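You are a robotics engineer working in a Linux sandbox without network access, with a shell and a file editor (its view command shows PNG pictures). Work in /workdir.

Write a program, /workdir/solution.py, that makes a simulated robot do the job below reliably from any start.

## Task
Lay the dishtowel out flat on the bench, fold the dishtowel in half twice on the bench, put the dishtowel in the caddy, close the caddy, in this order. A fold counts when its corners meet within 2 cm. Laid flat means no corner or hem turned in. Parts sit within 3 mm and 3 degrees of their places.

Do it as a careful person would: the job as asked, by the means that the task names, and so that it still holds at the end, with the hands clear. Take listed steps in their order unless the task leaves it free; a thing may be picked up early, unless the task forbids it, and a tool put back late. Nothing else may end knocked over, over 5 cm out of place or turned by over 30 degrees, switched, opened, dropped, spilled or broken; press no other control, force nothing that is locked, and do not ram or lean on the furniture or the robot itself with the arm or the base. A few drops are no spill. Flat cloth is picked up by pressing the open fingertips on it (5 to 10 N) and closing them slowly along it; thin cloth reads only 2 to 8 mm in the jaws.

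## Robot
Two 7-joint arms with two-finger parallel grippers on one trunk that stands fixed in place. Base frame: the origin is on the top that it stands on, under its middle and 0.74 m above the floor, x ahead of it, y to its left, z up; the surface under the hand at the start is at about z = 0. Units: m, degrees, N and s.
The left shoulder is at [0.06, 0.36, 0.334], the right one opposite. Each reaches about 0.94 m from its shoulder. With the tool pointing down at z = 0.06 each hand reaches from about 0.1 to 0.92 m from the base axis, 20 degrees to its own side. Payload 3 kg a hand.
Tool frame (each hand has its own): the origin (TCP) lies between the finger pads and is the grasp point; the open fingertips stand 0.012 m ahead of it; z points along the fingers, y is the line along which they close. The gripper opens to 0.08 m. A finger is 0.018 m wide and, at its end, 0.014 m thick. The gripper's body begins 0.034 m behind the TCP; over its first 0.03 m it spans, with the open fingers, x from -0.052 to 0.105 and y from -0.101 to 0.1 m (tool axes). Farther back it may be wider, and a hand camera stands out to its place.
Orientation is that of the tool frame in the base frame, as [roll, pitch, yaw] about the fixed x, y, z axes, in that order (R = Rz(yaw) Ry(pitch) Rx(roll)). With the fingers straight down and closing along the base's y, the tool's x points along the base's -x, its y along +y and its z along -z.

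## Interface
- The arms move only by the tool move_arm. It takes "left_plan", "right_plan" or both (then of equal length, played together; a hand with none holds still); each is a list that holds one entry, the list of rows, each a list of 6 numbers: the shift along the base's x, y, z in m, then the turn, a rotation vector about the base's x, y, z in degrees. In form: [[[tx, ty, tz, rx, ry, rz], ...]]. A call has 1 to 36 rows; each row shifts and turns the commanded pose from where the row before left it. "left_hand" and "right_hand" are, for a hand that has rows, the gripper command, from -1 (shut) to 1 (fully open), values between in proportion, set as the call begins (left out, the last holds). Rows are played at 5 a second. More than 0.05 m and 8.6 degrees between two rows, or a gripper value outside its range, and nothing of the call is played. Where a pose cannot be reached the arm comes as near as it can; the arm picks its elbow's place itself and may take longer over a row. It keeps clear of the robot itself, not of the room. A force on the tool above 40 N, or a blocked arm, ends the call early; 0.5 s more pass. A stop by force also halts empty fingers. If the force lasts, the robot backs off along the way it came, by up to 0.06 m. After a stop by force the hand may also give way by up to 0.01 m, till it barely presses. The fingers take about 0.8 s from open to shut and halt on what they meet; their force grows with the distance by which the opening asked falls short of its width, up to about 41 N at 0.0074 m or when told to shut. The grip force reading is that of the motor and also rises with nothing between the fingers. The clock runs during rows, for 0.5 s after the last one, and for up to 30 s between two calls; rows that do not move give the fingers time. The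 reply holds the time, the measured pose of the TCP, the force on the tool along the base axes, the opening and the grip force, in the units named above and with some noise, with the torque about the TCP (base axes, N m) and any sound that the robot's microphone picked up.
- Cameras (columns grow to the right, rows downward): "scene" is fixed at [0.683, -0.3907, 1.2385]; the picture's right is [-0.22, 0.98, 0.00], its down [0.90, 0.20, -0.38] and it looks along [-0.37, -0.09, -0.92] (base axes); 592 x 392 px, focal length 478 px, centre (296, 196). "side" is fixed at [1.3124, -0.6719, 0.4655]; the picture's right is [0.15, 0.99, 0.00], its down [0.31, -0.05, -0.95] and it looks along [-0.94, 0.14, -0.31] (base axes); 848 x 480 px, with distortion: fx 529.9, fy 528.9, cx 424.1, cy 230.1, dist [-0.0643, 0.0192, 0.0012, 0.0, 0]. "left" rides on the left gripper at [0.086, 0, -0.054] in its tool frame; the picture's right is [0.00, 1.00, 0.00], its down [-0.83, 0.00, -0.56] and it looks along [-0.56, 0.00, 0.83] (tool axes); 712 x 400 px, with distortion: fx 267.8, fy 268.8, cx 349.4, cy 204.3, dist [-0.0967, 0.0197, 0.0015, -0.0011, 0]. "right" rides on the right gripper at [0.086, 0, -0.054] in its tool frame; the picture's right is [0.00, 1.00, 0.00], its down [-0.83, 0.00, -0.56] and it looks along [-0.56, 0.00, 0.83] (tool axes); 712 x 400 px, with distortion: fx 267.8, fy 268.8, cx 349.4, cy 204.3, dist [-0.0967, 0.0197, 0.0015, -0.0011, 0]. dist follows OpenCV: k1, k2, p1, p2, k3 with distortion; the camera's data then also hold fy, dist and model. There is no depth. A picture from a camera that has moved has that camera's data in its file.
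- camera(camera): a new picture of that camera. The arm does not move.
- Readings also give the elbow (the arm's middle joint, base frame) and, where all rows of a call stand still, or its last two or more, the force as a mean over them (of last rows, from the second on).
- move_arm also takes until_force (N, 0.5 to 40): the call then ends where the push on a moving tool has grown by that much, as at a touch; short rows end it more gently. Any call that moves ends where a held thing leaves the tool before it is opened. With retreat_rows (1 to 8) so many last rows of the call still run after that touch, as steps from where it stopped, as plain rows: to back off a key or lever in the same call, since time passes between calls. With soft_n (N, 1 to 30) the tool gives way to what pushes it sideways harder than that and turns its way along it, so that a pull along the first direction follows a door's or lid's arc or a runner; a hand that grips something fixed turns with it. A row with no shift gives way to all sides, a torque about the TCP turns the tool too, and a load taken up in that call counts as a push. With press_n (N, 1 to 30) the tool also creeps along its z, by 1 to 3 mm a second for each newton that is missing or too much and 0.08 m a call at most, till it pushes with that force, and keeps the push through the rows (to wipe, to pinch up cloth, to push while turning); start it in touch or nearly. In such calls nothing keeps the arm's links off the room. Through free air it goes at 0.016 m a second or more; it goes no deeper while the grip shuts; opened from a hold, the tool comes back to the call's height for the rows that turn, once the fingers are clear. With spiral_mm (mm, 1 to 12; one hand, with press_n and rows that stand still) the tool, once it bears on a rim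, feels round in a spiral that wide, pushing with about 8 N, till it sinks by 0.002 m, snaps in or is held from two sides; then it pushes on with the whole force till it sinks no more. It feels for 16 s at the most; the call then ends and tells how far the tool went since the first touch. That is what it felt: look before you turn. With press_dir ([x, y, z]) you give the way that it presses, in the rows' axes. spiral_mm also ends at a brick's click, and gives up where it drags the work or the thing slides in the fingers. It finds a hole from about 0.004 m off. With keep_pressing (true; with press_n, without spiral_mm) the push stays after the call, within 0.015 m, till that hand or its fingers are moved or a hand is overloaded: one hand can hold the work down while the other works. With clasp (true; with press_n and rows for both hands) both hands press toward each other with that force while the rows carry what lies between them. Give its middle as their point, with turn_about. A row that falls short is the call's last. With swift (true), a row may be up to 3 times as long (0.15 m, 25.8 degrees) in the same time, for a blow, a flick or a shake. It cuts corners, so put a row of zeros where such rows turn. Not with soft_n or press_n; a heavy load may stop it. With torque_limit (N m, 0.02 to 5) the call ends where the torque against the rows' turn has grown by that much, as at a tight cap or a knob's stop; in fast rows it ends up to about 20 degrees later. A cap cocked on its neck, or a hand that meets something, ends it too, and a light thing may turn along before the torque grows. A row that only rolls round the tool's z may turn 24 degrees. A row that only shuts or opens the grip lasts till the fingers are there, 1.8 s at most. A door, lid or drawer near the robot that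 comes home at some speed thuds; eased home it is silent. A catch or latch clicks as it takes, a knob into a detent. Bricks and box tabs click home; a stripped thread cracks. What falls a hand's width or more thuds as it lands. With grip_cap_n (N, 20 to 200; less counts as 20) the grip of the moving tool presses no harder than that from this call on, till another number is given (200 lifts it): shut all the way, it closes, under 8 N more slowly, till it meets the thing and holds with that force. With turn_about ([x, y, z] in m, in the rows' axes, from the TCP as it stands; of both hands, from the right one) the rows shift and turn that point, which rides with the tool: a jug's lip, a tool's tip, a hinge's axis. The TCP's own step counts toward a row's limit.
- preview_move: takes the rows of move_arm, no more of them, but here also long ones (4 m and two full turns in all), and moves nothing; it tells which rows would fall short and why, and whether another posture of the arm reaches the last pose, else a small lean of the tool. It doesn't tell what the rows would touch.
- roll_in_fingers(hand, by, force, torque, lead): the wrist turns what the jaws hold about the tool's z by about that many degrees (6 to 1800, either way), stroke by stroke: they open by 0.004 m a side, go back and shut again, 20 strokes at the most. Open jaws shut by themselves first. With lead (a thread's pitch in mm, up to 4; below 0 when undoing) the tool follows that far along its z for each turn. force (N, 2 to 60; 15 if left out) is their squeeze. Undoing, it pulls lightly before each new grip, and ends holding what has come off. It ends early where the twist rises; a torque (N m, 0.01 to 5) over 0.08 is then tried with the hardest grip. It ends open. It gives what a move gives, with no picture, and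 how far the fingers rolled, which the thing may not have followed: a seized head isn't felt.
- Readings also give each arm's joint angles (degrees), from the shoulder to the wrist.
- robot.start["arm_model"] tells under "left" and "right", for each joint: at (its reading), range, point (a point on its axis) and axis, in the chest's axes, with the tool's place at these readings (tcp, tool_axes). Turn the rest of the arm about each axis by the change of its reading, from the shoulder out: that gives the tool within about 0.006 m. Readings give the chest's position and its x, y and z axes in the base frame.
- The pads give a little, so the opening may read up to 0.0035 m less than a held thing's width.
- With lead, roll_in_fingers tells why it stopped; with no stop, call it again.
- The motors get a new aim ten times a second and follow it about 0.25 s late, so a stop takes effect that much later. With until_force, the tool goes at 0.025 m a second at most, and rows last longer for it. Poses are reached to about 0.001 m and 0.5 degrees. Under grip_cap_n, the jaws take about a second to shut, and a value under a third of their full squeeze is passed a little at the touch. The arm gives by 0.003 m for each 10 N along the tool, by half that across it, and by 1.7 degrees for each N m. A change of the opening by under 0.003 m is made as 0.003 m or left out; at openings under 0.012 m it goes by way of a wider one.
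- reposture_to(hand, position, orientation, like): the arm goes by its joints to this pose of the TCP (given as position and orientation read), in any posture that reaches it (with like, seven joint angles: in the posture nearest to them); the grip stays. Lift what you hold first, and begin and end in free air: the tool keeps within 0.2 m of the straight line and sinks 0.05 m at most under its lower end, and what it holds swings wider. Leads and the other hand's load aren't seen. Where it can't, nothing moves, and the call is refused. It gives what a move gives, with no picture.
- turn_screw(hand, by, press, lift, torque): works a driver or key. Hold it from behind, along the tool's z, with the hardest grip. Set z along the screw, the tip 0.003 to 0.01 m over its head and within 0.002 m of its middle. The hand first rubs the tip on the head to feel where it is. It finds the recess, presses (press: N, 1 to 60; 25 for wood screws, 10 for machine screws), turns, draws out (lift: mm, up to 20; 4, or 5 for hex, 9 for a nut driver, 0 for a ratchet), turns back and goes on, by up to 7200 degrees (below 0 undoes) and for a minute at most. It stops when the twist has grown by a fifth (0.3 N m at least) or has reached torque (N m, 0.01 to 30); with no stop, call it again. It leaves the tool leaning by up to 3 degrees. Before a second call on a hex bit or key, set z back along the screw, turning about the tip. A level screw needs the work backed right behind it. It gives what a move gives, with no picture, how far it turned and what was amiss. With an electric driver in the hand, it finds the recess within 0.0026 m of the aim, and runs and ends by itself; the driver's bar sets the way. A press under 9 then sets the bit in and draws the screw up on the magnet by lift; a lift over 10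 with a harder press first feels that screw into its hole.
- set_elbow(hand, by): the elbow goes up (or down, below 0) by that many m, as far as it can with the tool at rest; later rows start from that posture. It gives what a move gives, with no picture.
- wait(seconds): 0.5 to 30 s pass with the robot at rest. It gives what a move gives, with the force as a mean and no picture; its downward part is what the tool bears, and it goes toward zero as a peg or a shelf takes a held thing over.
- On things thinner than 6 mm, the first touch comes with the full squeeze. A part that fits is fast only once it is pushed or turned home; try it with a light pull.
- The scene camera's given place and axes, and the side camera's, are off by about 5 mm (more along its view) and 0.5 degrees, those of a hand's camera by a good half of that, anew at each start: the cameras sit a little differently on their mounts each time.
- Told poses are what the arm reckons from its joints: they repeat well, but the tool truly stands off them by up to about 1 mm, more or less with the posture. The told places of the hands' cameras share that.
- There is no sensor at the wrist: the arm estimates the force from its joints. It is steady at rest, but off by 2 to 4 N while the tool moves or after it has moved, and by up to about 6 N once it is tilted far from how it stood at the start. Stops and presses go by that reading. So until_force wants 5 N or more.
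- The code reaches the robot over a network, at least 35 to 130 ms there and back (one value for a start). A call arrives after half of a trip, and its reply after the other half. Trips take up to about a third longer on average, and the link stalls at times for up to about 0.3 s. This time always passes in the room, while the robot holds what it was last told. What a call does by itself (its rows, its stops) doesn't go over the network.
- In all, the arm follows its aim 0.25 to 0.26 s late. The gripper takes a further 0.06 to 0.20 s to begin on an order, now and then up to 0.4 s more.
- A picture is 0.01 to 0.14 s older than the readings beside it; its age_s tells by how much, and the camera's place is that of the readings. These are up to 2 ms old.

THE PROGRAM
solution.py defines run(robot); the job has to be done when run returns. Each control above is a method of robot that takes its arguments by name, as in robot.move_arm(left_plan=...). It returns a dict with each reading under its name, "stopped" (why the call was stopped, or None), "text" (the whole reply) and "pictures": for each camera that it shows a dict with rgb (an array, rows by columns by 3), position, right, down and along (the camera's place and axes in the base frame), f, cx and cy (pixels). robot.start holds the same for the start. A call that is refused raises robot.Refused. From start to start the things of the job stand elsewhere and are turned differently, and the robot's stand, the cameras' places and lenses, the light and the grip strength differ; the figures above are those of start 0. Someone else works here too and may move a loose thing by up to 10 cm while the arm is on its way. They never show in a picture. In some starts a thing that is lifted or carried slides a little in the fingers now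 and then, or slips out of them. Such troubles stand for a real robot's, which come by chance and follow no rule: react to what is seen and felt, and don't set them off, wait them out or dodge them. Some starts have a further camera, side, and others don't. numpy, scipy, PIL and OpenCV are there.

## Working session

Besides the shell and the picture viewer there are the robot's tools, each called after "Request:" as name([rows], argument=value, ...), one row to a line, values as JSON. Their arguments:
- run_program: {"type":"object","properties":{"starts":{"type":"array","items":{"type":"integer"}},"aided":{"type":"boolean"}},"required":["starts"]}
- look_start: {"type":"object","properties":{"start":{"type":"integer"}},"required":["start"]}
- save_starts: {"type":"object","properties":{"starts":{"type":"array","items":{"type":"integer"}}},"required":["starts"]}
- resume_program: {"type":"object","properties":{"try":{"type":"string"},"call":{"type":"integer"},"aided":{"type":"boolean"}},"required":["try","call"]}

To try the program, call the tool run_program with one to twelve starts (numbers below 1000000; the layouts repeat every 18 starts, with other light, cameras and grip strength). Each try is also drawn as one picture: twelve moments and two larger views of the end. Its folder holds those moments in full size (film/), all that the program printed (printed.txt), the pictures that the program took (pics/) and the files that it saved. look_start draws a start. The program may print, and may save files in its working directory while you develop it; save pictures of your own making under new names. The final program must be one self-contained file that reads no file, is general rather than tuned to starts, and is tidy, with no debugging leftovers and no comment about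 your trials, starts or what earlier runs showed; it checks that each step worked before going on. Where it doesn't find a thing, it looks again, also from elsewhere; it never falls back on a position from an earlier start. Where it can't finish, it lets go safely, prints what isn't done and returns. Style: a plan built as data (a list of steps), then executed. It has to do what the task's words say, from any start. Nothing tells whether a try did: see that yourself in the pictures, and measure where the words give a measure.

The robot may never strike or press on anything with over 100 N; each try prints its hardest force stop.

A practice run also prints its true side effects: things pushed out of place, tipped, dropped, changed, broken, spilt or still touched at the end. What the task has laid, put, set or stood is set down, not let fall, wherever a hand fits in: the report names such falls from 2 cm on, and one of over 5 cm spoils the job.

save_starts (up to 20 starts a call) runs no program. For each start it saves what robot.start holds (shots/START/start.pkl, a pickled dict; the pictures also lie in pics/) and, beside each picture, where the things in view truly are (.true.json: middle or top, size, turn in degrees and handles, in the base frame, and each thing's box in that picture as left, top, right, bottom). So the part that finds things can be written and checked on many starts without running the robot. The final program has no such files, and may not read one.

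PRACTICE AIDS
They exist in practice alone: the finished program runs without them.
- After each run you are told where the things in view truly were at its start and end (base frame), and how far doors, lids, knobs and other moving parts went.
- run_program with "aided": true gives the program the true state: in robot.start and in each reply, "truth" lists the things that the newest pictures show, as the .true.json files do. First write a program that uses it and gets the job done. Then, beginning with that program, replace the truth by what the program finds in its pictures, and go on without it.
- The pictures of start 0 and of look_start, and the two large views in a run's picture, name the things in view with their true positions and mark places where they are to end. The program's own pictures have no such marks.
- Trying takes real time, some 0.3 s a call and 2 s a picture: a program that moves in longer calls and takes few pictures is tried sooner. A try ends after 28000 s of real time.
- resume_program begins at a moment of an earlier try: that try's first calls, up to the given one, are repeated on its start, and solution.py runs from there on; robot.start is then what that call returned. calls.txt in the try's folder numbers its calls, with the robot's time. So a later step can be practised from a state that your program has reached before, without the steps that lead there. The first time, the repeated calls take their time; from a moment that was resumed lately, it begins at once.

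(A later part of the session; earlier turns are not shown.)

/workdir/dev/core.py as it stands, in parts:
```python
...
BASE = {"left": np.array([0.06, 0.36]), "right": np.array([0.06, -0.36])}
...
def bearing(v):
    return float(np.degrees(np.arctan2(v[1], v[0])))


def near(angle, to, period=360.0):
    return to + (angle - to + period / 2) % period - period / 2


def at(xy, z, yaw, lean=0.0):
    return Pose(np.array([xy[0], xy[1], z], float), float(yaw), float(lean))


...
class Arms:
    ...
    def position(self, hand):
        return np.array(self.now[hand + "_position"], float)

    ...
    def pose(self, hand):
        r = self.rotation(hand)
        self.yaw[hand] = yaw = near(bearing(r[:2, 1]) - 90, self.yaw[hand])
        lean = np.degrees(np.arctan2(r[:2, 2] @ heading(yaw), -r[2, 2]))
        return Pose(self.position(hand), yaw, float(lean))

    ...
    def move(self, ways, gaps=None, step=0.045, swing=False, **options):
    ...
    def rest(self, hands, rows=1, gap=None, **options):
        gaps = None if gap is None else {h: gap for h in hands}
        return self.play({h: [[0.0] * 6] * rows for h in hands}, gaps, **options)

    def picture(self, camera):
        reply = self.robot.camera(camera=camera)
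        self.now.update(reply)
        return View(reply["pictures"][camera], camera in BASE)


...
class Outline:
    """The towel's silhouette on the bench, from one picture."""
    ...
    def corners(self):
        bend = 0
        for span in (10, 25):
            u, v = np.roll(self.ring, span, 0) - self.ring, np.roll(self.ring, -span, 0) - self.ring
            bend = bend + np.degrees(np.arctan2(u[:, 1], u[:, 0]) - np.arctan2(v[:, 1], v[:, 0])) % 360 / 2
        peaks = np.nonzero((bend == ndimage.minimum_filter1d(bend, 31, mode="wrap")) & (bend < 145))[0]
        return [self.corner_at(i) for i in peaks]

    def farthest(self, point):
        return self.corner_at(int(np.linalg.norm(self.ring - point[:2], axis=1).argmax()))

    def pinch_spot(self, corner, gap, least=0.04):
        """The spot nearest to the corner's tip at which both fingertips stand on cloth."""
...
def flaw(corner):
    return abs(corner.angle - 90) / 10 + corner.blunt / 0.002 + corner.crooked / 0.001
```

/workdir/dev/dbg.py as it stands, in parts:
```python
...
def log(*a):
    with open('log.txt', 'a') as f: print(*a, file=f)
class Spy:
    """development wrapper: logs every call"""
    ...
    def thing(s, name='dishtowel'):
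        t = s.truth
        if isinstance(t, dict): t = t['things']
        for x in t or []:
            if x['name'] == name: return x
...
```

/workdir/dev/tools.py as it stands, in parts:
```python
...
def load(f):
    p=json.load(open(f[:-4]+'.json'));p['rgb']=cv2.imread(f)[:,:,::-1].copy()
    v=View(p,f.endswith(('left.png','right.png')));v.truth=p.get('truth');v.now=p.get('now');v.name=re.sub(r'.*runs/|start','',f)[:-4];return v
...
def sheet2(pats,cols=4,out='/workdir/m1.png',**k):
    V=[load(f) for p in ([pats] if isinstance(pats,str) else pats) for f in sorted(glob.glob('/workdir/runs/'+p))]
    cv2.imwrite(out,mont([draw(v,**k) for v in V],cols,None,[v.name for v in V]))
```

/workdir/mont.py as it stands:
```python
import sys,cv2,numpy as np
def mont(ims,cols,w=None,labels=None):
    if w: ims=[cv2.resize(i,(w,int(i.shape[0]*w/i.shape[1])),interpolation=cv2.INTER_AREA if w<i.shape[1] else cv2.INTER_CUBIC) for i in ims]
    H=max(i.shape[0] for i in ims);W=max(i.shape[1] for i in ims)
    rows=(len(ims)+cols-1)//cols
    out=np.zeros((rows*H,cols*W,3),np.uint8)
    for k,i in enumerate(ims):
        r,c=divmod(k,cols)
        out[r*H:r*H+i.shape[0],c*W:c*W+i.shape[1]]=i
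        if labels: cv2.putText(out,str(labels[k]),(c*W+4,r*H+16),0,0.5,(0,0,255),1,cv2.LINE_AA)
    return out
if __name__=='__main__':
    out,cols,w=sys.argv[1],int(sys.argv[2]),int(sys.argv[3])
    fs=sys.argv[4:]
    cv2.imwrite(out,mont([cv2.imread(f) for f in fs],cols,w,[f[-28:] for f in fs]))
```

View /workdir/m1.png

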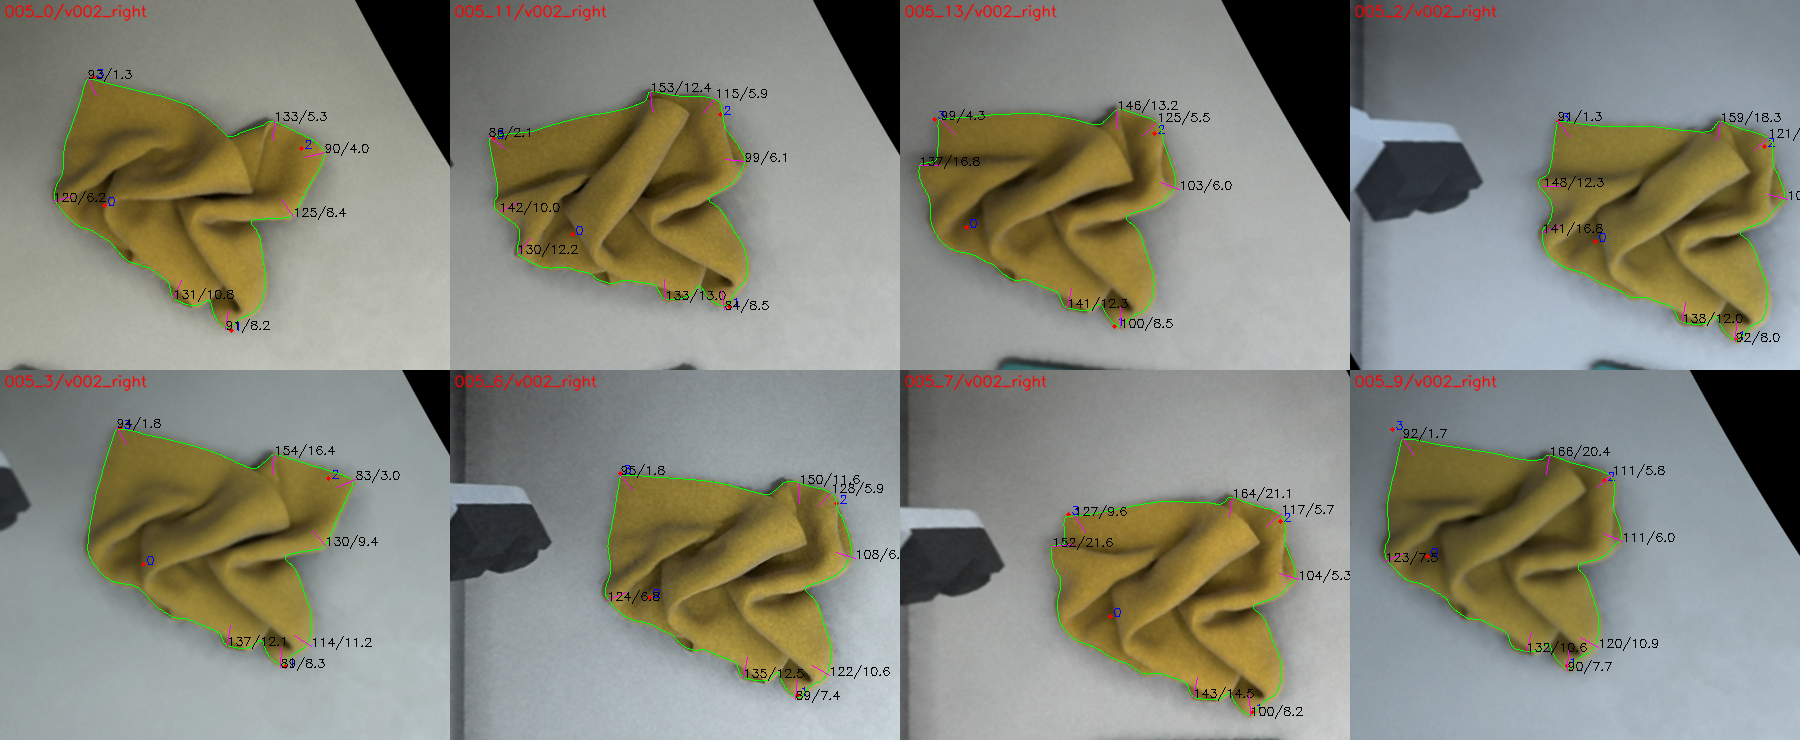

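```bash
cd /workdir; python3 - <<'E' >> dev/dbg.py
import json
T=[[x['centre'][:2] for x in json.load(open(f'shots/{i}/pics/000_scene.true.json'))['things'] if x['name']=='dishtowel'][0] for i in range(18)]
print(f"def layout(s): return int(np.linalg.norm(np.array({T}) - s.thing()['centre'][:2], axis=1).argmin())")
E
cat > dev/e1.py <<'E'
def lifted(q, z): return q._replace(p=np.array([q.p[0], q.p[1], z]))
def pinch(a, poses, gap=0.05, f=8):
    up = lambda z: {h: lifted(q, z) for h, q in poses.items()}
    a.move({h: [lifted(q, .09), lifted(q, .03)] for h, q in poses.items()}, {h: gap for h in poses}, swing=True)
    a.move(up(0.008), step=0.005, until_force=5)
    a.rest(poses, 1, gap=0, press_n=f)
def facing(hand, spot, inward):
    return near(bearing(inward), bearing(spot - BASE[hand]) + (30 if hand == 'right' else -30), 180)
def unfold(s, a, ID):
    t = s.thing(); c = np.array(t['centre'][:2])
    a.move({'right': [at(c + [0.03, 0.0], 0.28, -60, -25)], 'left': at([.45, .15], .3, -80, 40)}, swing=True)
    o = Outline(a.picture('right'))
    K = o.corners()
    if ID % 2: K = [k for k in K if k.tip[1] > o.centre[1]]
    K = [k for k in K if k.tip[1] > -0.96]
    k = min(K, key=flaw); p, d = o.pinch_spot(k, 0.055)
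    log('first', k, p)
    yaw = near(bearing(d), -90, 180)
    pinch(a, {'right': at(p, 0, yaw)}, 0.055)
    a.move({'right': [at(p + 0.03 * d, 0.2, yaw), at([.25, -.62], .35, -60), at([.38, -.4], .5, 0), at([.38, -.2], .5, 0),
                      at([.38, -.22], .44, 0), at([.38, -.42], .24, 0), at([.38, -.66], .14, 0)]})
    a.move({'left': at([.40, -.2], .28, -80, -15)})
    o = Outline(a.picture('left'))
    k = o.farthest(a.position('right')); p, d = o.pinch_spot(k, 0.05)
    log('tip', k, p)
    pinch(a, {'left': at(p, 0, facing('left', p, d), 0)})
    a.move({'left': [lifted(a.pose('left'), .15), at([.46, -.2], .32, -90)], 'right': [at([.38, -.62], .22, 0), at([.46, -.53], .32, 0)]})
    a.move({'left': at([.46, -.2], .32, -90), 'right': at([.46, -.68], .32, 0)}, until_force=6, step=0.01)
    yl, yr = a.position('left')[1], a.position('right')[1] + 0.008
    log('span', yl - yr)
    a.picture('side')
    way = [(.52, .3), (.52, .2), (.40, .1), (.26, .05)]
    a.move({'left': [at([x, yl], z, -90) for x, z in way], 'right': [at([x, yr], z, 0) for x, z in way]}, step=0.04)
    a.move({'right': lifted(a.pose('right'), .03)})
    a.rest(['right'], 1, gap=0.06)
    a.move({'right': [at([.26, yr - .02], .15, 0), at([.44, -.48], .28, 0, -22)]})
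    o = Outline(a.picture('right'))
    here = a.position('left')[:2]
    K = o.corners()
    for k in K: log('  cand', k.tip.round(3), 'flaw %.1f' % flaw(k), 'dist %.3f' % np.linalg.norm(k.tip - here))
    k = min(K, key=lambda k: flaw(k) + abs(np.linalg.norm(k.tip - here) - 0.36) / 0.008); p, d = o.pinch_spot(k, 0.05)
    yaw = facing('right', p, d)
    pinch(a, {'right': at(p, 0, yaw)})
    a.move({'left': [at([.36, -.24], .2, -90), at([.5, -.26], .34, -90)], 'right': [at([.44, -.5], .2, yaw), at([.5, -.54], .34, 45)]})
    a.move({'left': at([.5, -.26], .34, -90), 'right': at([.5, -.68], .34, 45)}, until_force=6, step=0.01)
    span = a.position('left')[1] - a.position('right')[1] - 0.008
    log('span', span)
    a.picture('side')
    yl, yr = -.42 + span / 2, -.42 - span / 2
    way = [(.6, .32), (.6, .16), (.48, .07), (.24, .035)]
    a.move({'left': [at([x, yl], z, -45) for x, z in way], 'right': [at([x, yr], z, 45) for x, z in way]}, step=0.04)
    a.picture('side')
    a.rest(['left', 'right'], 1, gap=0.05)
    a.move({'left': [at([.22, yl + .02], .12, -45), at([.42, .05], .3, -60)], 'right': [at([.22, yr - .02], .12, 45), at([.44, -.42], .32, 0, -22)]})
    a.picture('right')
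def run(robot):
    s = Spy(robot); a = Arms(s); ID = layout(s)
    unfold(s, a, ID)
E
cat dev/core.py dev/dbg.py dev/e1.py > solution.py
```

```text
(no output)
```

Request:
run_program(starts=[0,3,4,5,6,8,9,11,12,13,14,17], aided=true)

```text
start 0: the program ran to its end; ended at 74 s after 31 calls; force stops 0; side effects: hand towel on the floor; picture: runs/006_start0/film.png
truly, at the start (base frame, m): dishtowel middle [0.088, -0.811, 0.018], its own corners [[0.085, -0.896, 0.003], [0.211, -0.769, 0.003], [0.028, -0.698, 0.003], [-0.042, -0.906, 0.004]], 32% lying open; bench top [0.152, -0.335, 0.0], turned 90.0 degrees; towel box top [0.342, -0.04, 0.004], turned 90.0 degrees; caddy lid middle [0.385, -0.894, 0.018], turned 159.0 degrees; caddy middle [0.342, -0.04, 0.028], turned 90.0 degrees
truly, at the end (base frame, m): dishtowel middle [0.623, -0.599, -0.731], its own corners [[0.817, -0.6, -0.737], [0.604, -0.487, -0.737], [0.448, -0.735, -0.737], [0.806, -0.692, -0.735]], 57% lying open; bench top [0.152, -0.335, 0.0], turned 90.0 degrees; towel box top [0.342, -0.04, 0.004], turned 90.0 degrees; caddy lid middle [0.385, -0.894, 0.018], turned 159.0 degrees; caddy middle [0.342, -0.04, 0.028], turned 90.0 degrees

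start 3: the program crashed; ended at 20 s after 9 calls; force stops 0; side effects: none; picture: runs/006_start3/film.png
truly, at the start (base frame, m): dishtowel middle [0.064, -0.778, 0.018], its own corners [[0.075, -0.857, 0.003], [0.177, -0.714, 0.003], [-0.012, -0.671, 0.003], [-0.061, -0.88, 0.004]], 32% lying open; bench top [0.152, -0.335, 0.0], turned 90.0 degrees; towel box top [0.342, -0.04, 0.004], turned 90.0 degrees; caddy lid middle [0.391, -0.8, 0.018], turned 3.0 degrees; caddy middle [0.342, -0.04, 0.028], turned 90.0 degrees
truly, at the end (base frame, m): dishtowel middle [0.061, -0.778, 0.018], its own corners [[0.075, -0.857, 0.003], [0.177, -0.714, 0.003], [-0.03, -0.659, 0.003], [-0.061, -0.882, 0.004]], 33% lying open; bench top [0.152, -0.335, 0.0], turned 90.0 degrees; towel box top [0.342, -0.04, 0.004], turned 90.0 degrees; caddy lid middle [0.391, -0.8, 0.018], turned 3.0 degrees; caddy middle [0.342, -0.04, 0.028], turned 90.0 degrees
Traceback (most recent call last):
  File "solution.py", line 342, in run
    unfold(s, a, ID)
    ~~~~~~^^^^^^^^^^
  File "solution.py", line 308, in unfold
    k = o.farthest(a.position('right')); p, d = o.pinch_spot(k, 0.05)
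  File "solution.py", line 228, in farthest
    return self.corner_at(int(np.linalg.norm(self.ring - point[:2], axis=1).argmax()))
                                             ^^^^^^^^^
AttributeError: 'Outline' object has no attribute 'ring'

start 4: the program ran to its end; ended at 73 s after 31 calls; force stops 0; side effects: hand towel on the floor; picture: runs/006_start4/film.png
truly, at the start (base frame, m): dishtowel middle [0.073, -0.829, 0.018], its own corners [[0.091, -0.906, 0.003], [0.182, -0.76, 0.003], [-0.011, -0.741, 0.003], [-0.015, -0.953, 0.003]], 31% lying open; bench top [0.152, -0.335, 0.0], turned 90.0 degrees; towel box top [0.342, -0.04, 0.004], turned 90.0 degrees; caddy lid middle [0.376, -0.8, 0.018], turned 20.0 degrees; caddy middle [0.342, -0.04, 0.028], turned 90.0 degrees
truly, at the end (base frame, m): dishtowel middle [0.569, -0.271, -0.721], its own corners [[0.506, -0.293, -0.737], [0.594, -0.278, -0.7], [0.759, -0.302, -0.737], [0.434, -0.196, -0.723]], 29% lying open; bench top [0.152, -0.335, 0.0], turned 90.0 degrees; towel box top [0.342, -0.04, 0.004], turned 90.0 degrees; caddy lid middle [0.376, -0.8, 0.018], turned 20.0 degrees; caddy middle [0.342, -0.04, 0.028], turned 90.0 degrees

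start 5: the program ran to its end; ended at 78 s after 31 calls; force stops 0; side effects: hand towel on the floor; picture: runs/006_start5/film.png
truly, at the start (base frame, m): dishtowel middle [0.11, -0.911, 0.018], its own corners [[0.174, -0.983, 0.003], [0.187, -0.807, 0.003], [-0.004, -0.854, 0.003], [0.063, -1.059, 0.003]], 32% lying open; bench top [0.152, -0.335, 0.0], turned 90.0 degrees; towel box top [0.342, -0.04, 0.004], turned 90.0 degrees; caddy lid middle [0.379, -0.809, 0.018], turned -177.0 degrees; caddy middle [0.342, -0.04, 0.028], turned 90.0 degrees
truly, at the end (base frame, m): dishtowel middle [0.618, -0.216, -0.726], its own corners [[0.588, -0.27, -0.737], [0.577, -0.258, -0.695], [0.841, -0.179, -0.736], [0.496, -0.319, -0.735]], 36% lying open; bench top [0.152, -0.335, 0.0], turned 90.0 degrees; towel box top [0.342, -0.04, 0.004], turned 90.0 degrees; caddy lid middle [0.379, -0.809, 0.018], turned -177.0 degrees; caddy middle [0.342, -0.04, 0.028], turned 90.0 degrees

start 6: the program crashed; ended at 44 s after 21 calls; force stops 0; side effects: none; picture: runs/006_start6/film.png
truly, at the start (base frame, m): dishtowel middle [0.093, -0.714, 0.018], its own corners [[0.107, -0.801, 0.003], [0.206, -0.652, 0.003], [0.013, -0.614, 0.004], [-0.017, -0.83, 0.004]], 31% lying open; bench top [0.152, -0.235, 0.0], turned 90.0 degrees; towel box top [0.342, 0.06, 0.004], turned 90.0 degrees; caddy lid middle [0.377, -0.786, 0.018], turned -5.0 degrees; caddy middle [0.342, 0.06, 0.028], turned 90.0 degrees
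truly, at the end (base frame, m): dishtowel middle [0.087, -0.712, 0.018], its own corners [[0.11, -0.806, 0.003], [0.206, -0.652, 0.003], [0.013, -0.614, 0.004], [-0.013, -0.823, 0.007]], 31% lying open; bench top [0.152, -0.235, 0.0], turned 90.0 degrees; towel box top [0.342, 0.06, 0.004], turned 90.0 degrees; caddy lid middle [0.377, -0.786, 0.018], turned -5.0 degrees; caddy middle [0.342, 0.06, 0.028], turned 90.0 degrees; display plinth middle [0.157, -0.395, -0.311], turned 90.0 degrees
Traceback (most recent call last):
  File "solution.py", line 342, in run
    unfold(s, a, ID)
    ~~~~~~^^^^^^^^^^
  File "solution.py", line 323, in unfold
    K = o.corners()
  File "solution.py", line 222, in corners
    u, v = np.roll(self.ring, span, 0) - self.ring, np.roll(self.ring, -span, 0) - self.ring
                   ^^^^^^^^^
AttributeError: 'Outline' object has no attribute 'ring'

start 8: the program ran to its end; ended at 83 s after 32 calls; force stops 0; side effects: none; picture: runs/006_start8/film.png
truly, at the start (base frame, m): dishtowel middle [0.051, -0.827, 0.019], its own corners [[0.054, -0.906, 0.003], [0.17, -0.774, 0.003], [-0.019, -0.715, 0.003], [-0.038, -0.943, 0.003]], 29% lying open; bench top [0.152, -0.335, 0.0], turned 90.0 degrees; towel box top [0.342, -0.04, 0.004], turned 90.0 degrees; caddy lid middle [0.38, -0.807, 0.018], turned 6.0 degrees; caddy middle [0.342, -0.04, 0.028], turned 90.0 degrees
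truly, at the end (base frame, m): dishtowel middle [0.406, -0.654, 0.014], its own corners [[0.546, -0.698, -0.06], [0.467, -0.516, 0.005], [0.214, -0.657, 0.004], [0.455, -0.714, 0.014]], 41% lying open; bench top [0.152, -0.335, 0.0], turned 90.0 degrees; towel box top [0.342, -0.04, 0.004], turned 90.0 degrees; caddy lid middle [0.387, -0.819, 0.018], turned 9.0 degrees; caddy middle [0.342, -0.04, 0.028], turned 90.0 degrees

start 9: the program ran to its end; ended at 69 s after 32 calls; force stops 0; side effects: hand towel on the floor; picture: runs/006_start9/film.png
truly, at the start (base frame, m): dishtowel middle [0.06, -0.843, 0.019], its own corners [[0.067, -0.923, 0.003], [0.177, -0.783, 0.003], [-0.01, -0.745, 0.003], [-0.061, -0.958, 0.003]], 32% lying open; bench top [0.152, -0.335, 0.0], turned 90.0 degrees; towel box top [0.342, -0.04, 0.004], turned 90.0 degrees; caddy lid middle [0.38, -0.883, 0.018], turned -175.0 degrees; caddy middle [0.342, -0.04, 0.028], turned 90.0 degrees
truly, at the end (base frame, m): dishtowel middle [0.624, -0.657, -0.729], its own corners [[0.489, -0.715, -0.737], [0.64, -0.483, -0.737], [0.812, -0.609, -0.737], [0.751, -0.769, -0.736]], 54% lying open; bench top [0.152, -0.335, 0.0], turned 90.0 degrees; towel box top [0.342, -0.04, 0.004], turned 90.0 degrees; caddy lid middle [0.38, -0.883, 0.018], turned -175.0 degrees; caddy middle [0.342, -0.04, 0.028], turned 90.0 degrees

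start 11: the program ran to its end; ended at 79 s after 32 calls; force stops 0; side effects: hand towel on the floor; picture: runs/006_start11/film.png
truly, at the start (base frame, m): dishtowel middle [0.089, -0.807, 0.018], its own corners [[0.115, -0.878, 0.003], [0.187, -0.72, 0.003], [-0.006, -0.729, 0.003], [0.018, -0.957, 0.003]], 32% lying open; bench top [0.152, -0.335, 0.0], turned 90.0 degrees; towel box top [0.342, -0.04, 0.004], turned 90.0 degrees; caddy lid middle [0.381, -0.84, 0.018], turned 18.0 degrees; caddy middle [0.342, -0.04, 0.028], turned 90.0 degrees
truly, at the end (base frame, m): dishtowel middle [0.611, -0.64, -0.727], its own corners [[0.728, -0.608, -0.731], [0.575, -0.749, -0.726], [0.442, -0.621, -0.737], [0.484, -0.606, -0.737]], 42% lying open; bench top [0.152, -0.335, 0.0], turned 90.0 degrees; towel box top [0.342, -0.04, 0.004], turned 90.0 degrees; caddy lid middle [0.381, -0.84, 0.018], turned 18.0 degrees; caddy middle [0.342, -0.04, 0.028], turned 90.0 degrees

start 12: the program ran to its end; ended at 82 s after 31 calls; force stops 0; side effects: none; picture: runs/006_start12/film.png
truly, at the start (base frame, m): dishtowel middle [0.055, -0.812, 0.019], its own corners [[0.084, -0.898, 0.003], [0.165, -0.741, 0.003], [-0.03, -0.714, 0.003], [-0.026, -0.953, 0.003]], 32% lying open; bench top [0.152, -0.335, 0.0], turned 90.0 degrees; towel box top [0.342, -0.04, 0.004], turned 90.0 degrees; caddy lid middle [0.388, -0.76, 0.018], turned 90.0 degrees; caddy middle [0.342, -0.04, 0.028], turned 90.0 degrees
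truly, at the end (base frame, m): dishtowel middle [0.444, -0.559, 0.02], its own corners [[0.439, -0.646, 0.003], [0.512, -0.658, 0.004], [0.539, -0.606, 0.003], [0.263, -0.607, 0.027]], 27% lying open; bench top [0.152, -0.335, 0.0], turned 90.0 degrees; towel box top [0.342, -0.04, 0.004], turned 90.0 degrees; caddy lid middle [0.389, -0.76, 0.018], turned 89.0 degrees; caddy middle [0.342, -0.04, 0.028], turned 90.0 degrees

start 13: the program ran to its end; ended at 78 s after 32 calls; force stops 0; side effects: hand towel on the floor; picture: runs/006_start13/film.png
truly, at the start (base frame, m): dishtowel middle [0.094, -0.846, 0.019], its own corners [[0.108, -0.934, 0.003], [0.207, -0.785, 0.003], [0.013, -0.745, 0.003], [-0.001, -0.966, 0.004]], 30% lying open; bench top [0.152, -0.335, 0.0], turned 90.0 degrees; towel box top [0.342, -0.04, 0.004], turned 90.0 degrees; caddy lid middle [0.352, -0.787, 0.018], turned -7.0 degrees; caddy middle [0.342, -0.04, 0.028], turned 90.0 degrees
truly, at the end (base frame, m): dishtowel middle [0.609, -0.667, -0.729], its own corners [[0.62, -0.814, -0.737], [0.401, -0.71, -0.737], [0.583, -0.484, -0.735], [0.796, -0.594, -0.737]], 59% lying open; bench top [0.152, -0.335, 0.0], turned 90.0 degrees; towel box top [0.342, -0.04, 0.004], turned 90.0 degrees; caddy lid middle [0.352, -0.787, 0.018], turned -7.0 degrees; caddy middle [0.342, -0.04, 0.028], turned 90.0 degrees

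start 14: the program ran to its end; ended at 76 s after 32 calls; force stops 0; side effects: none; picture: runs/006_start14/film.png
truly, at the start (base frame, m): dishtowel middle [0.07, -0.833, 0.018], its own corners [[0.109, -0.907, 0.003], [0.154, -0.734, 0.003], [-0.037, -0.771, 0.003], [0.025, -0.987, 0.003]], 31% lying open; bench top [0.152, -0.335, 0.0], turned 90.0 degrees; towel box top [0.342, -0.04, 0.004], turned 90.0 degrees; caddy lid middle [0.362, -0.816, 0.018], turned 173.0 degrees; caddy middle [0.342, -0.04, 0.028], turned 90.0 degrees
truly, at the end (base frame, m): dishtowel middle [0.388, -0.66, 0.014], its own corners [[0.51, -0.644, 0.003], [0.457, -0.534, 0.006], [0.192, -0.609, 0.007], [0.39, -0.692, 0.004]], 47% lying open; bench top [0.152, -0.335, 0.0], turned 90.0 degrees; towel box top [0.342, -0.04, 0.004], turned 90.0 degrees; caddy lid middle [0.367, -0.82, 0.018], turned 171.0 degrees; caddy middle [0.342, -0.04, 0.028], turned 90.0 degrees

start 17: the program ran to its end; ended at 74 s after 31 calls; force stops 0; side effects: hand towel on the floor; picture: runs/006_start17/film.png
truly, at the start (base frame, m): dishtowel middle [0.091, -0.832, 0.018], its own corners [[0.109, -0.912, 0.003], [0.201, -0.764, 0.003], [0.008, -0.744, 0.003], [0.009, -0.956, 0.003]], 30% lying open; bench top [0.152, -0.335, 0.0], turned 90.0 degrees; towel box top [0.342, -0.04, 0.004], turned 90.0 degrees; caddy lid middle [0.393, -0.824, 0.018], turned -106.0 degrees; caddy middle [0.342, -0.04, 0.028], turned 90.0 degrees
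truly, at the end (base frame, m): dishtowel middle [0.554, -0.27, -0.725], its own corners [[0.465, -0.384, -0.737], [0.491, -0.178, -0.737], [0.733, -0.19, -0.735], [0.477, -0.414, -0.737]], 40% lying open; bench top [0.152, -0.335, 0.0], turned 90.0 degrees; towel box top [0.342, -0.04, 0.004], turned 90.0 degrees; caddy lid middle [0.393, -0.824, 0.018], turned -106.0 degrees; caddy middle [0.342, -0.04, 0.028], turned 90.0 degrees
```

```bash
cd /workdir; cat runs/006_start0/log.txt | cut -c1-170; grep -A1 STOP runs/006*/log.txt | grep -A1 -v "as much\|^--\|txt-" | cut -c1-200; grep span runs/006*/log.txt | cut -c10-45 | xargs; cd dev; python3 -c "
from tools import *
for k,(n,pat) in enumerate([(0,'left'),(1,'right'),(2,'right')]):
    fs=[sorted(glob.glob(d+'/v*'+pat+'.png'))[n:n+1] for d in sorted(glob.glob('/workdir/runs/006*'))]
    sheet2([f[0][14:] for f in fs if f],out=f'/workdir/m{k+1}.png')"
```

```text
[1 t=3.0 rt=4] L[0.45, 0.149, 0.299] F-1.9 g80.2/0 R[0.119, -0.811, 0.28] F1.4 g80.2/0  
[2 t=3.0 rt=5] pic right [[0.085, -0.896, 0.003], [0.211, -0.769, 0.003], [0.028, -0.698, 0.003], [-0.042, -0.906, 0.004]] 0.32 0.053
first Corner(tip=array([-0.04218179, -0.91293058]), inward=array([0.8748335 , 0.48442373]), angle=93.71795040358711, blunt=np.float64(0.0010849610350379183), crooked=np.f
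[3 t=6.7 rt=10] R[-0.008, -0.894, 0.031] F0.6 g55.1/0 right_hand=0.38 
[4 t=8.3 rt=15] R[-0.008, -0.893, 0.017] F2.5 g55.1/0 until_force=5 STOP in row 5 (right hand): the force on the tool changed by as much as 
[5 t=13.8 rt=38] R[-0.008, -0.894, 0.016] F7.7 g6.1/6 right_hand=-1.00 press_n=8 
[6 t=21.6 rt=84] R[0.379, -0.333, 0.321] F-0.7 g2.3/40  
[7 t=23.9 rt=96] R[0.379, -0.659, 0.135] F-0.1 g2.3/42  
[8 t=26.3 rt=105] L[0.399, -0.201, 0.279] F1.5 g80.2/0  
[9 t=26.3 rt=107] pic left [[0.445, -0.435, 0.019], [0.353, -0.373, 0.003], [0.354, -0.32, 0.024], [0.405, -0.655, 0.141]] 0.39 0.141
tip Corner(tip=array([ 0.48161742, -0.30920908]), inward=array([-0.6256324, -0.780118 ]), angle=89.95993930457888, blunt=np.float64(0.00568856076690819), crooked=np.float
[10 t=29.1 rt=116] L[0.457, -0.339, 0.061] F-0.1 g50.2/0 left_hand=0.25 
[11 t=30.7 rt=123] L[0.456, -0.338, 0.042] F1.0 g50.2/0 until_force=5 
[12 t=31.8 rt=126] L[0.456, -0.338, 0.042] F1.0 g0.0/28 left_hand=-1.00 press_n=8 
[13 t=34.9 rt=137] L[0.46, -0.2, 0.319] F1.1 g0.0/27 R[0.46, -0.53, 0.32] F-0.6 g2.3/41  
[14 t=42.2 rt=161] L[0.46, -0.2, 0.321] F0.7 g0.0/28 R[0.46, -0.679, 0.32] F-0.9 g2.3/40 until_force=6 
span 0.47140000000000004
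[15 t=42.2 rt=163] pic side [[0.521, -0.588, 0.062], [0.411, -0.561, 0.003], [0.392, -0.529, 0.026], [0.486, -0.674, 0.327]] 0.24 0.327
[16 t=45.6 rt=177] L[0.261, -0.2, 0.05] F1.4 g0.0/28 R[0.26, -0.672, 0.05] F-0.1 g2.3/41  
[17 t=46.4 rt=180] R[0.26, -0.672, 0.03] F-0.7 g2.3/41  
[18 t=47.7 rt=184] R[0.26, -0.672, 0.03] F-0.2 g60.0/0 right_hand=0.50 
[19 t=50.3 rt=188] R[0.44, -0.479, 0.28] F0.2 g60.0/0  
[20 t=50.3 rt=190] pic right [[0.492, -0.588, 0.014], [0.418, -0.576, 0.003], [0.397, -0.542, 0.027], [0.254, -0.65, 0.022]] 0.3 0.042
  cand [ 0.429 -0.756] flaw 5.2 dist 0.581
  cand [ 0.544 -0.605] flaw 6.3 dist 0.495
  cand [ 0.518 -0.478] flaw 4.0 dist 0.379
  cand [ 0.399 -0.52 ] flaw 5.5 dist 0.349
  cand [ 0.252 -0.67 ] flaw 6.8 dist 0.470
[21 t=53.3 rt=194] R[0.504, -0.515, 0.029] F0.9 g50.2/0 right_hand=0.25 
[22 t=54.8 rt=200] R[0.505, -0.516, 0.02] F2.3 g50.2/0 until_force=5 STOP in row 5 (right hand): the force on the tool changed by as much as 
[23 t=57.4 rt=210] R[0.506, -0.516, 0.019] F6.9 g4.6/41 right_hand=-1.00 press_n=8 
[24 t=60.0 rt=223] L[0.5, -0.26, 0.34] F0.0 g0.0/28 R[0.498, -0.54, 0.337] F-1.1 g4.2/41  
[25 t=66.2 rt=249] L[0.5, -0.26, 0.34] F1.4 g0.0/28 R[0.5, -0.681, 0.339] F0.2 g4.2/41 until_force=6 
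span 0.41280000000000006
[26 t=66.2 rt=251] pic side [[0.41, -0.536, 0.009], [0.557, -0.692, 0.184], [0.468, -0.652, 0.247], [0.39, -0.721, 0.003]] 0.18 0.335
[27 t=68.1 rt=258] L[0.582, -0.219, 0.322] F0.9 g0.0/28 R[0.601, -0.626, 0.321] F-0.1 g4.2/41  
[28 t=68.1 rt=260] pic side [[0.421, -0.575, 0.011], [0.647, -0.626, 0.161], [0.567, -0.596, 0.23], [0.468, -0.742, 0.003]] 0.23 0.316
[29 t=69.5 rt=266] L[0.582, -0.219, 0.322] F0.9 g50.2/0 R[0.6, -0.626, 0.321] F0.2 g50.2/0 left_hand=0.25 right_hand=0.25 
[30 t=74.3 rt=274] L[0.42, 0.052, 0.3] F0.2 g50.2/0 R[0.44, -0.419, 0.319] F-0.3 g50.2/0  
[31 t=74.3 rt=275] pic right [[0.817, -0.6, -0.737], [0.604, -0.487, -0.737], [0.448, -0.735, -0.737], [0.806, -0.692, -0.735]] 0.57 -0.702
runs/006_start12/log.txt:[13 t=38.5 rt=178] L[0.459, -0.199, 0.315] F-0.4 g0.0/34 R[0.46, -0.53, 0.32] F-1.8 g4.3/44  STOP in row 9 (left hand): the held thing left the tool; the commanded p
runs/006_start12/log.txt-    joints [42.1, 26.3, 15.5, 85.5, -7.7, 69.1, -31.4] [-10.7, -19.1, -11.7, 140.5, -4.5, 58.3, -19.5]
--
runs/006_start12/log.txt:[24 t=66.2 rt=282] L[0.495, -0.26, 0.334] F0.1 g0.0/35 R[0.496, -0.537, 0.331] F-1.5 g0.0/34  STOP in row 12 (right hand): the held thing left the tool; the commanded
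runs/006_start12/log.txt-    joints [46.5, 44.3, 15.5, 53.5, -10.7, 83.3, -31.2] [-16.9, -12.9, -5.0, 133.1, -1.1, 59.8, -68.1]
--
runs/006_start17/log.txt:[24 t=59.5 rt=277] L[0.496, -0.26, 0.336] F-1.4 g6.4/13 R[0.497, -0.539, 0.334] F0.9 g0.0/19  STOP in row 12 (right hand): the held thing left the tool; the commanded
runs/006_start17/log.txt-    joints [47.9, 44.8, 13.2, 51.9, -9.4, 84.2, -31.5] [-60.5, -16.2, 36.2, 132.7, 10.9, 60.8, -74.1]
--
runs/006_start4/log.txt:[24 t=58.2 rt=284] L[0.5, -0.26, 0.34] F0.6 g4.0/26 R[0.501, -0.539, 0.338] F-0.7 g0.0/21  STOP in row 12 (right hand): the held thing left the tool; the commanded
runs/006_start4/log.txt-    joints [49.0, 45.8, 11.2, 49.3, -8.0, 85.5, -32.5] [-21.9, -12.4, -0.2, 131.6, -0.4, 60.9, -67.1]
--
runs/006_start6/log.txt:[6 t=15.5 rt=51] R[0.087, -0.748, 0.231] F-1.0 g0.0/23  STOP in row 8 (right hand): the held thing left the tool; the commanded 
runs/006_start6/log.txt-    joints [-91.8, -18.8, 6.1, 155.2, 2.4, 43.6, 35.5]
start0/log.txt:span 0.47140000000000 start0/log.txt:span 0.41280000000000 start11/log.txt:span 0.4715 start11/log.txt:span 0.4116 start12/log.txt:span 0.472 start12/log.txt:span 0.4124 start13/log.txt:span 0.4704000000000 start13/log.txt:span 0.4118999999999 start14/log.txt:span 0.4720999999999 start14/log.txt:span 0.4125000000000 start17/log.txt:span 0.4332000000000 start17/log.txt:span 0.4120999999999 start4/log.txt:span 0.4196 start4/log.txt:span 0.41269999999999 start5/log.txt:span 0.4667 start5/log.txt:span 0.41169999999999 start6/log.txt:span 0.4728 start8/log.txt:span 0.472 start8/log.txt:span 0.41240000000000 start9/log.txt:span 0.47240000000000 start9/log.txt:span 0.4132
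```

```bash
cd /workdir; for d in runs/006*; do echo $d; grep -v "cand\|pic\|^first\|^tip" $d/log.txt | grep -A1 press_n | sed 's/ t=[0-9.]* rt=[0-9]*//; s/right_hand.*//; s/left_hand.*//; s/STOP.*hand)//' | grep -v "^--" | cut -c1-125; done | head -90
```

```text
runs/006_start0
[5] R[-0.008, -0.894, 0.016] F7.7 g6.1/6 
[6] R[0.379, -0.333, 0.321] F-0.7 g2.3/40  
[12] L[0.456, -0.338, 0.042] F1.0 g0.0/28 
[13] L[0.46, -0.2, 0.319] F1.1 g0.0/27 R[0.46, -0.53, 0.32] F-0.6 g2.3/41  
[23] R[0.506, -0.516, 0.019] F6.9 g4.6/41 
[24] L[0.5, -0.26, 0.34] F0.0 g0.0/28 R[0.498, -0.54, 0.337] F-1.1 g4.2/41  
runs/006_start11
[5] R[0.01, -0.76, 0.021] F8.0 g10.5/25 
[6] R[0.379, -0.499, 0.203] F0.9 g9.9/23  
[13] L[0.439, -0.322, 0.19] F-0.4 g0.0/21 
[14] L[0.46, -0.2, 0.32] F0.4 g0.0/21 R[0.459, -0.531, 0.319] F-0.9 g9.9/23  
[24] R[0.461, -0.628, 0.026] F7.7 g6.2/11 
[25] L[0.499, -0.26, 0.34] F-1.9 g0.0/21 R[0.499, -0.539, 0.337] F-1.8 g4.3/5  
runs/006_start12
[5] R[-0.001, -0.927, 0.016] F6.8 g6.7/5 
[6] R[0.38, -0.419, 0.236] F-0.3 g4.3/44  
[12] L[0.335, -0.302, 0.016] F9.1 g3.5/8 
[13] L[0.459, -0.199, 0.315] F-0.4 g0.0/34 R[0.46, -0.53, 0.32] F-1.8 g4.3/44  : the held thing left the tool; the commanded 
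[23] R[0.428, -0.482, 0.016] F7.6 g2.7/44 
[24] L[0.495, -0.26, 0.334] F0.1 g0.0/35 R[0.496, -0.537, 0.331] F-1.5 g0.0/34  : the held thing left the tool; the commanded
runs/006_start13
[5] R[0.032, -0.768, 0.02] F8.9 g8.0/41 
[6] R[0.379, -0.499, 0.202] F-0.7 g7.0/37  
[13] L[0.393, -0.352, 0.154] F-1.0 g0.0/34 
[14] L[0.46, -0.2, 0.319] F-0.8 g0.0/34 R[0.46, -0.531, 0.32] F0.4 g7.0/37  
[24] R[0.471, -0.614, 0.022] F7.1 g4.9/44 
[25] L[0.365, -0.24, 0.204] F0.0 g0.0/34 R[0.452, -0.508, 0.226] F0.1 g4.6/44  
runs/006_start14
[5] R[-0.01, -0.792, 0.02] F8.7 g10.1/23 
[6] R[0.38, -0.458, 0.219] F-1.2 g9.2/20  
[13] L[0.445, -0.324, 0.187] F0.5 g0.0/18 
[14] L[0.46, -0.199, 0.32] F2.3 g0.0/18 R[0.46, -0.529, 0.32] F0.0 g9.2/20  
[24] R[0.442, -0.572, 0.018] F8.2 g1.4/1 
[25] L[0.374, -0.242, 0.214] F0.3 g0.0/18 R[0.452, -0.507, 0.225] F-0.2 g0.7/0  
runs/006_start17
[5] R[0.051, -0.755, 0.02] F8.3 g8.0/20 
[6] R[0.38, -0.499, 0.203] F-0.8 g6.4/17  
[12] L[0.428, -0.328, 0.017] F8.2 g6.4/14 
[13] L[0.459, -0.199, 0.316] F-0.6 g6.4/13 R[0.46, -0.532, 0.32] F0.6 g6.4/17  
[23] R[0.378, -0.508, 0.016] F8.2 g3.8/7 
[24] L[0.496, -0.26, 0.336] F-1.4 g6.4/13 R[0.497, -0.539, 0.334] F0.9 g0.0/19  : the held thing left the tool; the commanded
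runs/006_start3
[5] R[0.009, -0.687, 0.018] F7.7 g0.0/18 
[6] R[0.378, -0.5, 0.204] F1.3 g0.0/18  
runs/006_start4
[5] R[0.033, -0.754, 0.021] F7.5 g8.6/22 
[6] R[0.38, -0.499, 0.203] F-1.2 g7.4/20  
[12] L[0.398, -0.336, 0.016] F7.7 g6.6/12 
[13] L[0.459, -0.198, 0.315] F-0.3 g6.2/11 R[0.459, -0.53, 0.32] F-0.2 g7.6/19  
[23] R[0.383, -0.503, 0.016] F8.0 g4.2/8 
[24] L[0.5, -0.26, 0.34] F0.6 g4.0/26 R[0.501, -0.539, 0.338] F-0.7 g0.0/21  : the held thing left the tool; the commanded
runs/006_start5
[5] R[0.01, -0.854, 0.018] F7.7 g6.7/8 
[6] R[0.38, -0.42, 0.237] F1.6 g5.8/5  
[12] L[0.502, -0.304, 0.016] F8.2 g4.3/36 
[13] L[0.46, -0.199, 0.316] F-1.0 g4.3/35 R[0.46, -0.53, 0.32] F1.4 g5.8/5  
[23] R[0.346, -0.472, 0.018] F9.5 g0.0/27 
[24] L[0.358, -0.239, 0.197] F-0.1 g4.3/35 R[0.439, -0.5, 0.199] F0.8 g0.0/27  
runs/006_start6
[5] R[0.015, -0.806, 0.016] F8.2 g6.1/4 
[6] R[0.087, -0.748, 0.231] F-1.0 g0.0/23  : the held thing left the tool; the commanded 
[13] L[0.364, -0.342, 0.22] F-0.1 g0.0/23 
[14] L[0.46, -0.199, 0.32] F-1.3 g0.0/23 R[0.46, -0.53, 0.32] F-0.4 g0.0/23  
runs/006_start8
[5] R[-0.001, -0.749, 0.02] F10.1 g8.4/36 
[6] R[0.38, -0.459, 0.22] F-0.9 g8.0/32  
[13] L[0.448, -0.322, 0.186] F-0.5 g0.0/32 
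[14] L[0.46, -0.2, 0.32] F-1.2 g0.0/32 R[0.46, -0.531, 0.32] F-0.6 g7.6/32  
[24] R[0.441, -0.558, 0.016] F9.0 g0.0/4 
[25] L[0.376, -0.242, 0.215] F-1.1 g0.0/32 R[0.451, -0.506, 0.227] F-0.4 g0.0/0  
runs/006_start9
[5] R[0.011, -0.77, 0.023] F8.4 g11.0/22 
[6] R[0.379, -0.499, 0.203] F-0.2 g9.9/21  
[13] L[0.392, -0.347, 0.172] F-0.1 g0.0/15 
[14] L[0.46, -0.2, 0.32] F0.1 g0.0/16 R[0.459, -0.53, 0.32] F0.5 g9.9/21  
[24] R[0.46, -0.59, 0.019] F7.3 g9.3/21 
[25] L[0.498, -0.261, 0.339] F0.2 g0.0/15 R[0.499, -0.539, 0.337] F0.1 g8.8/21  
```

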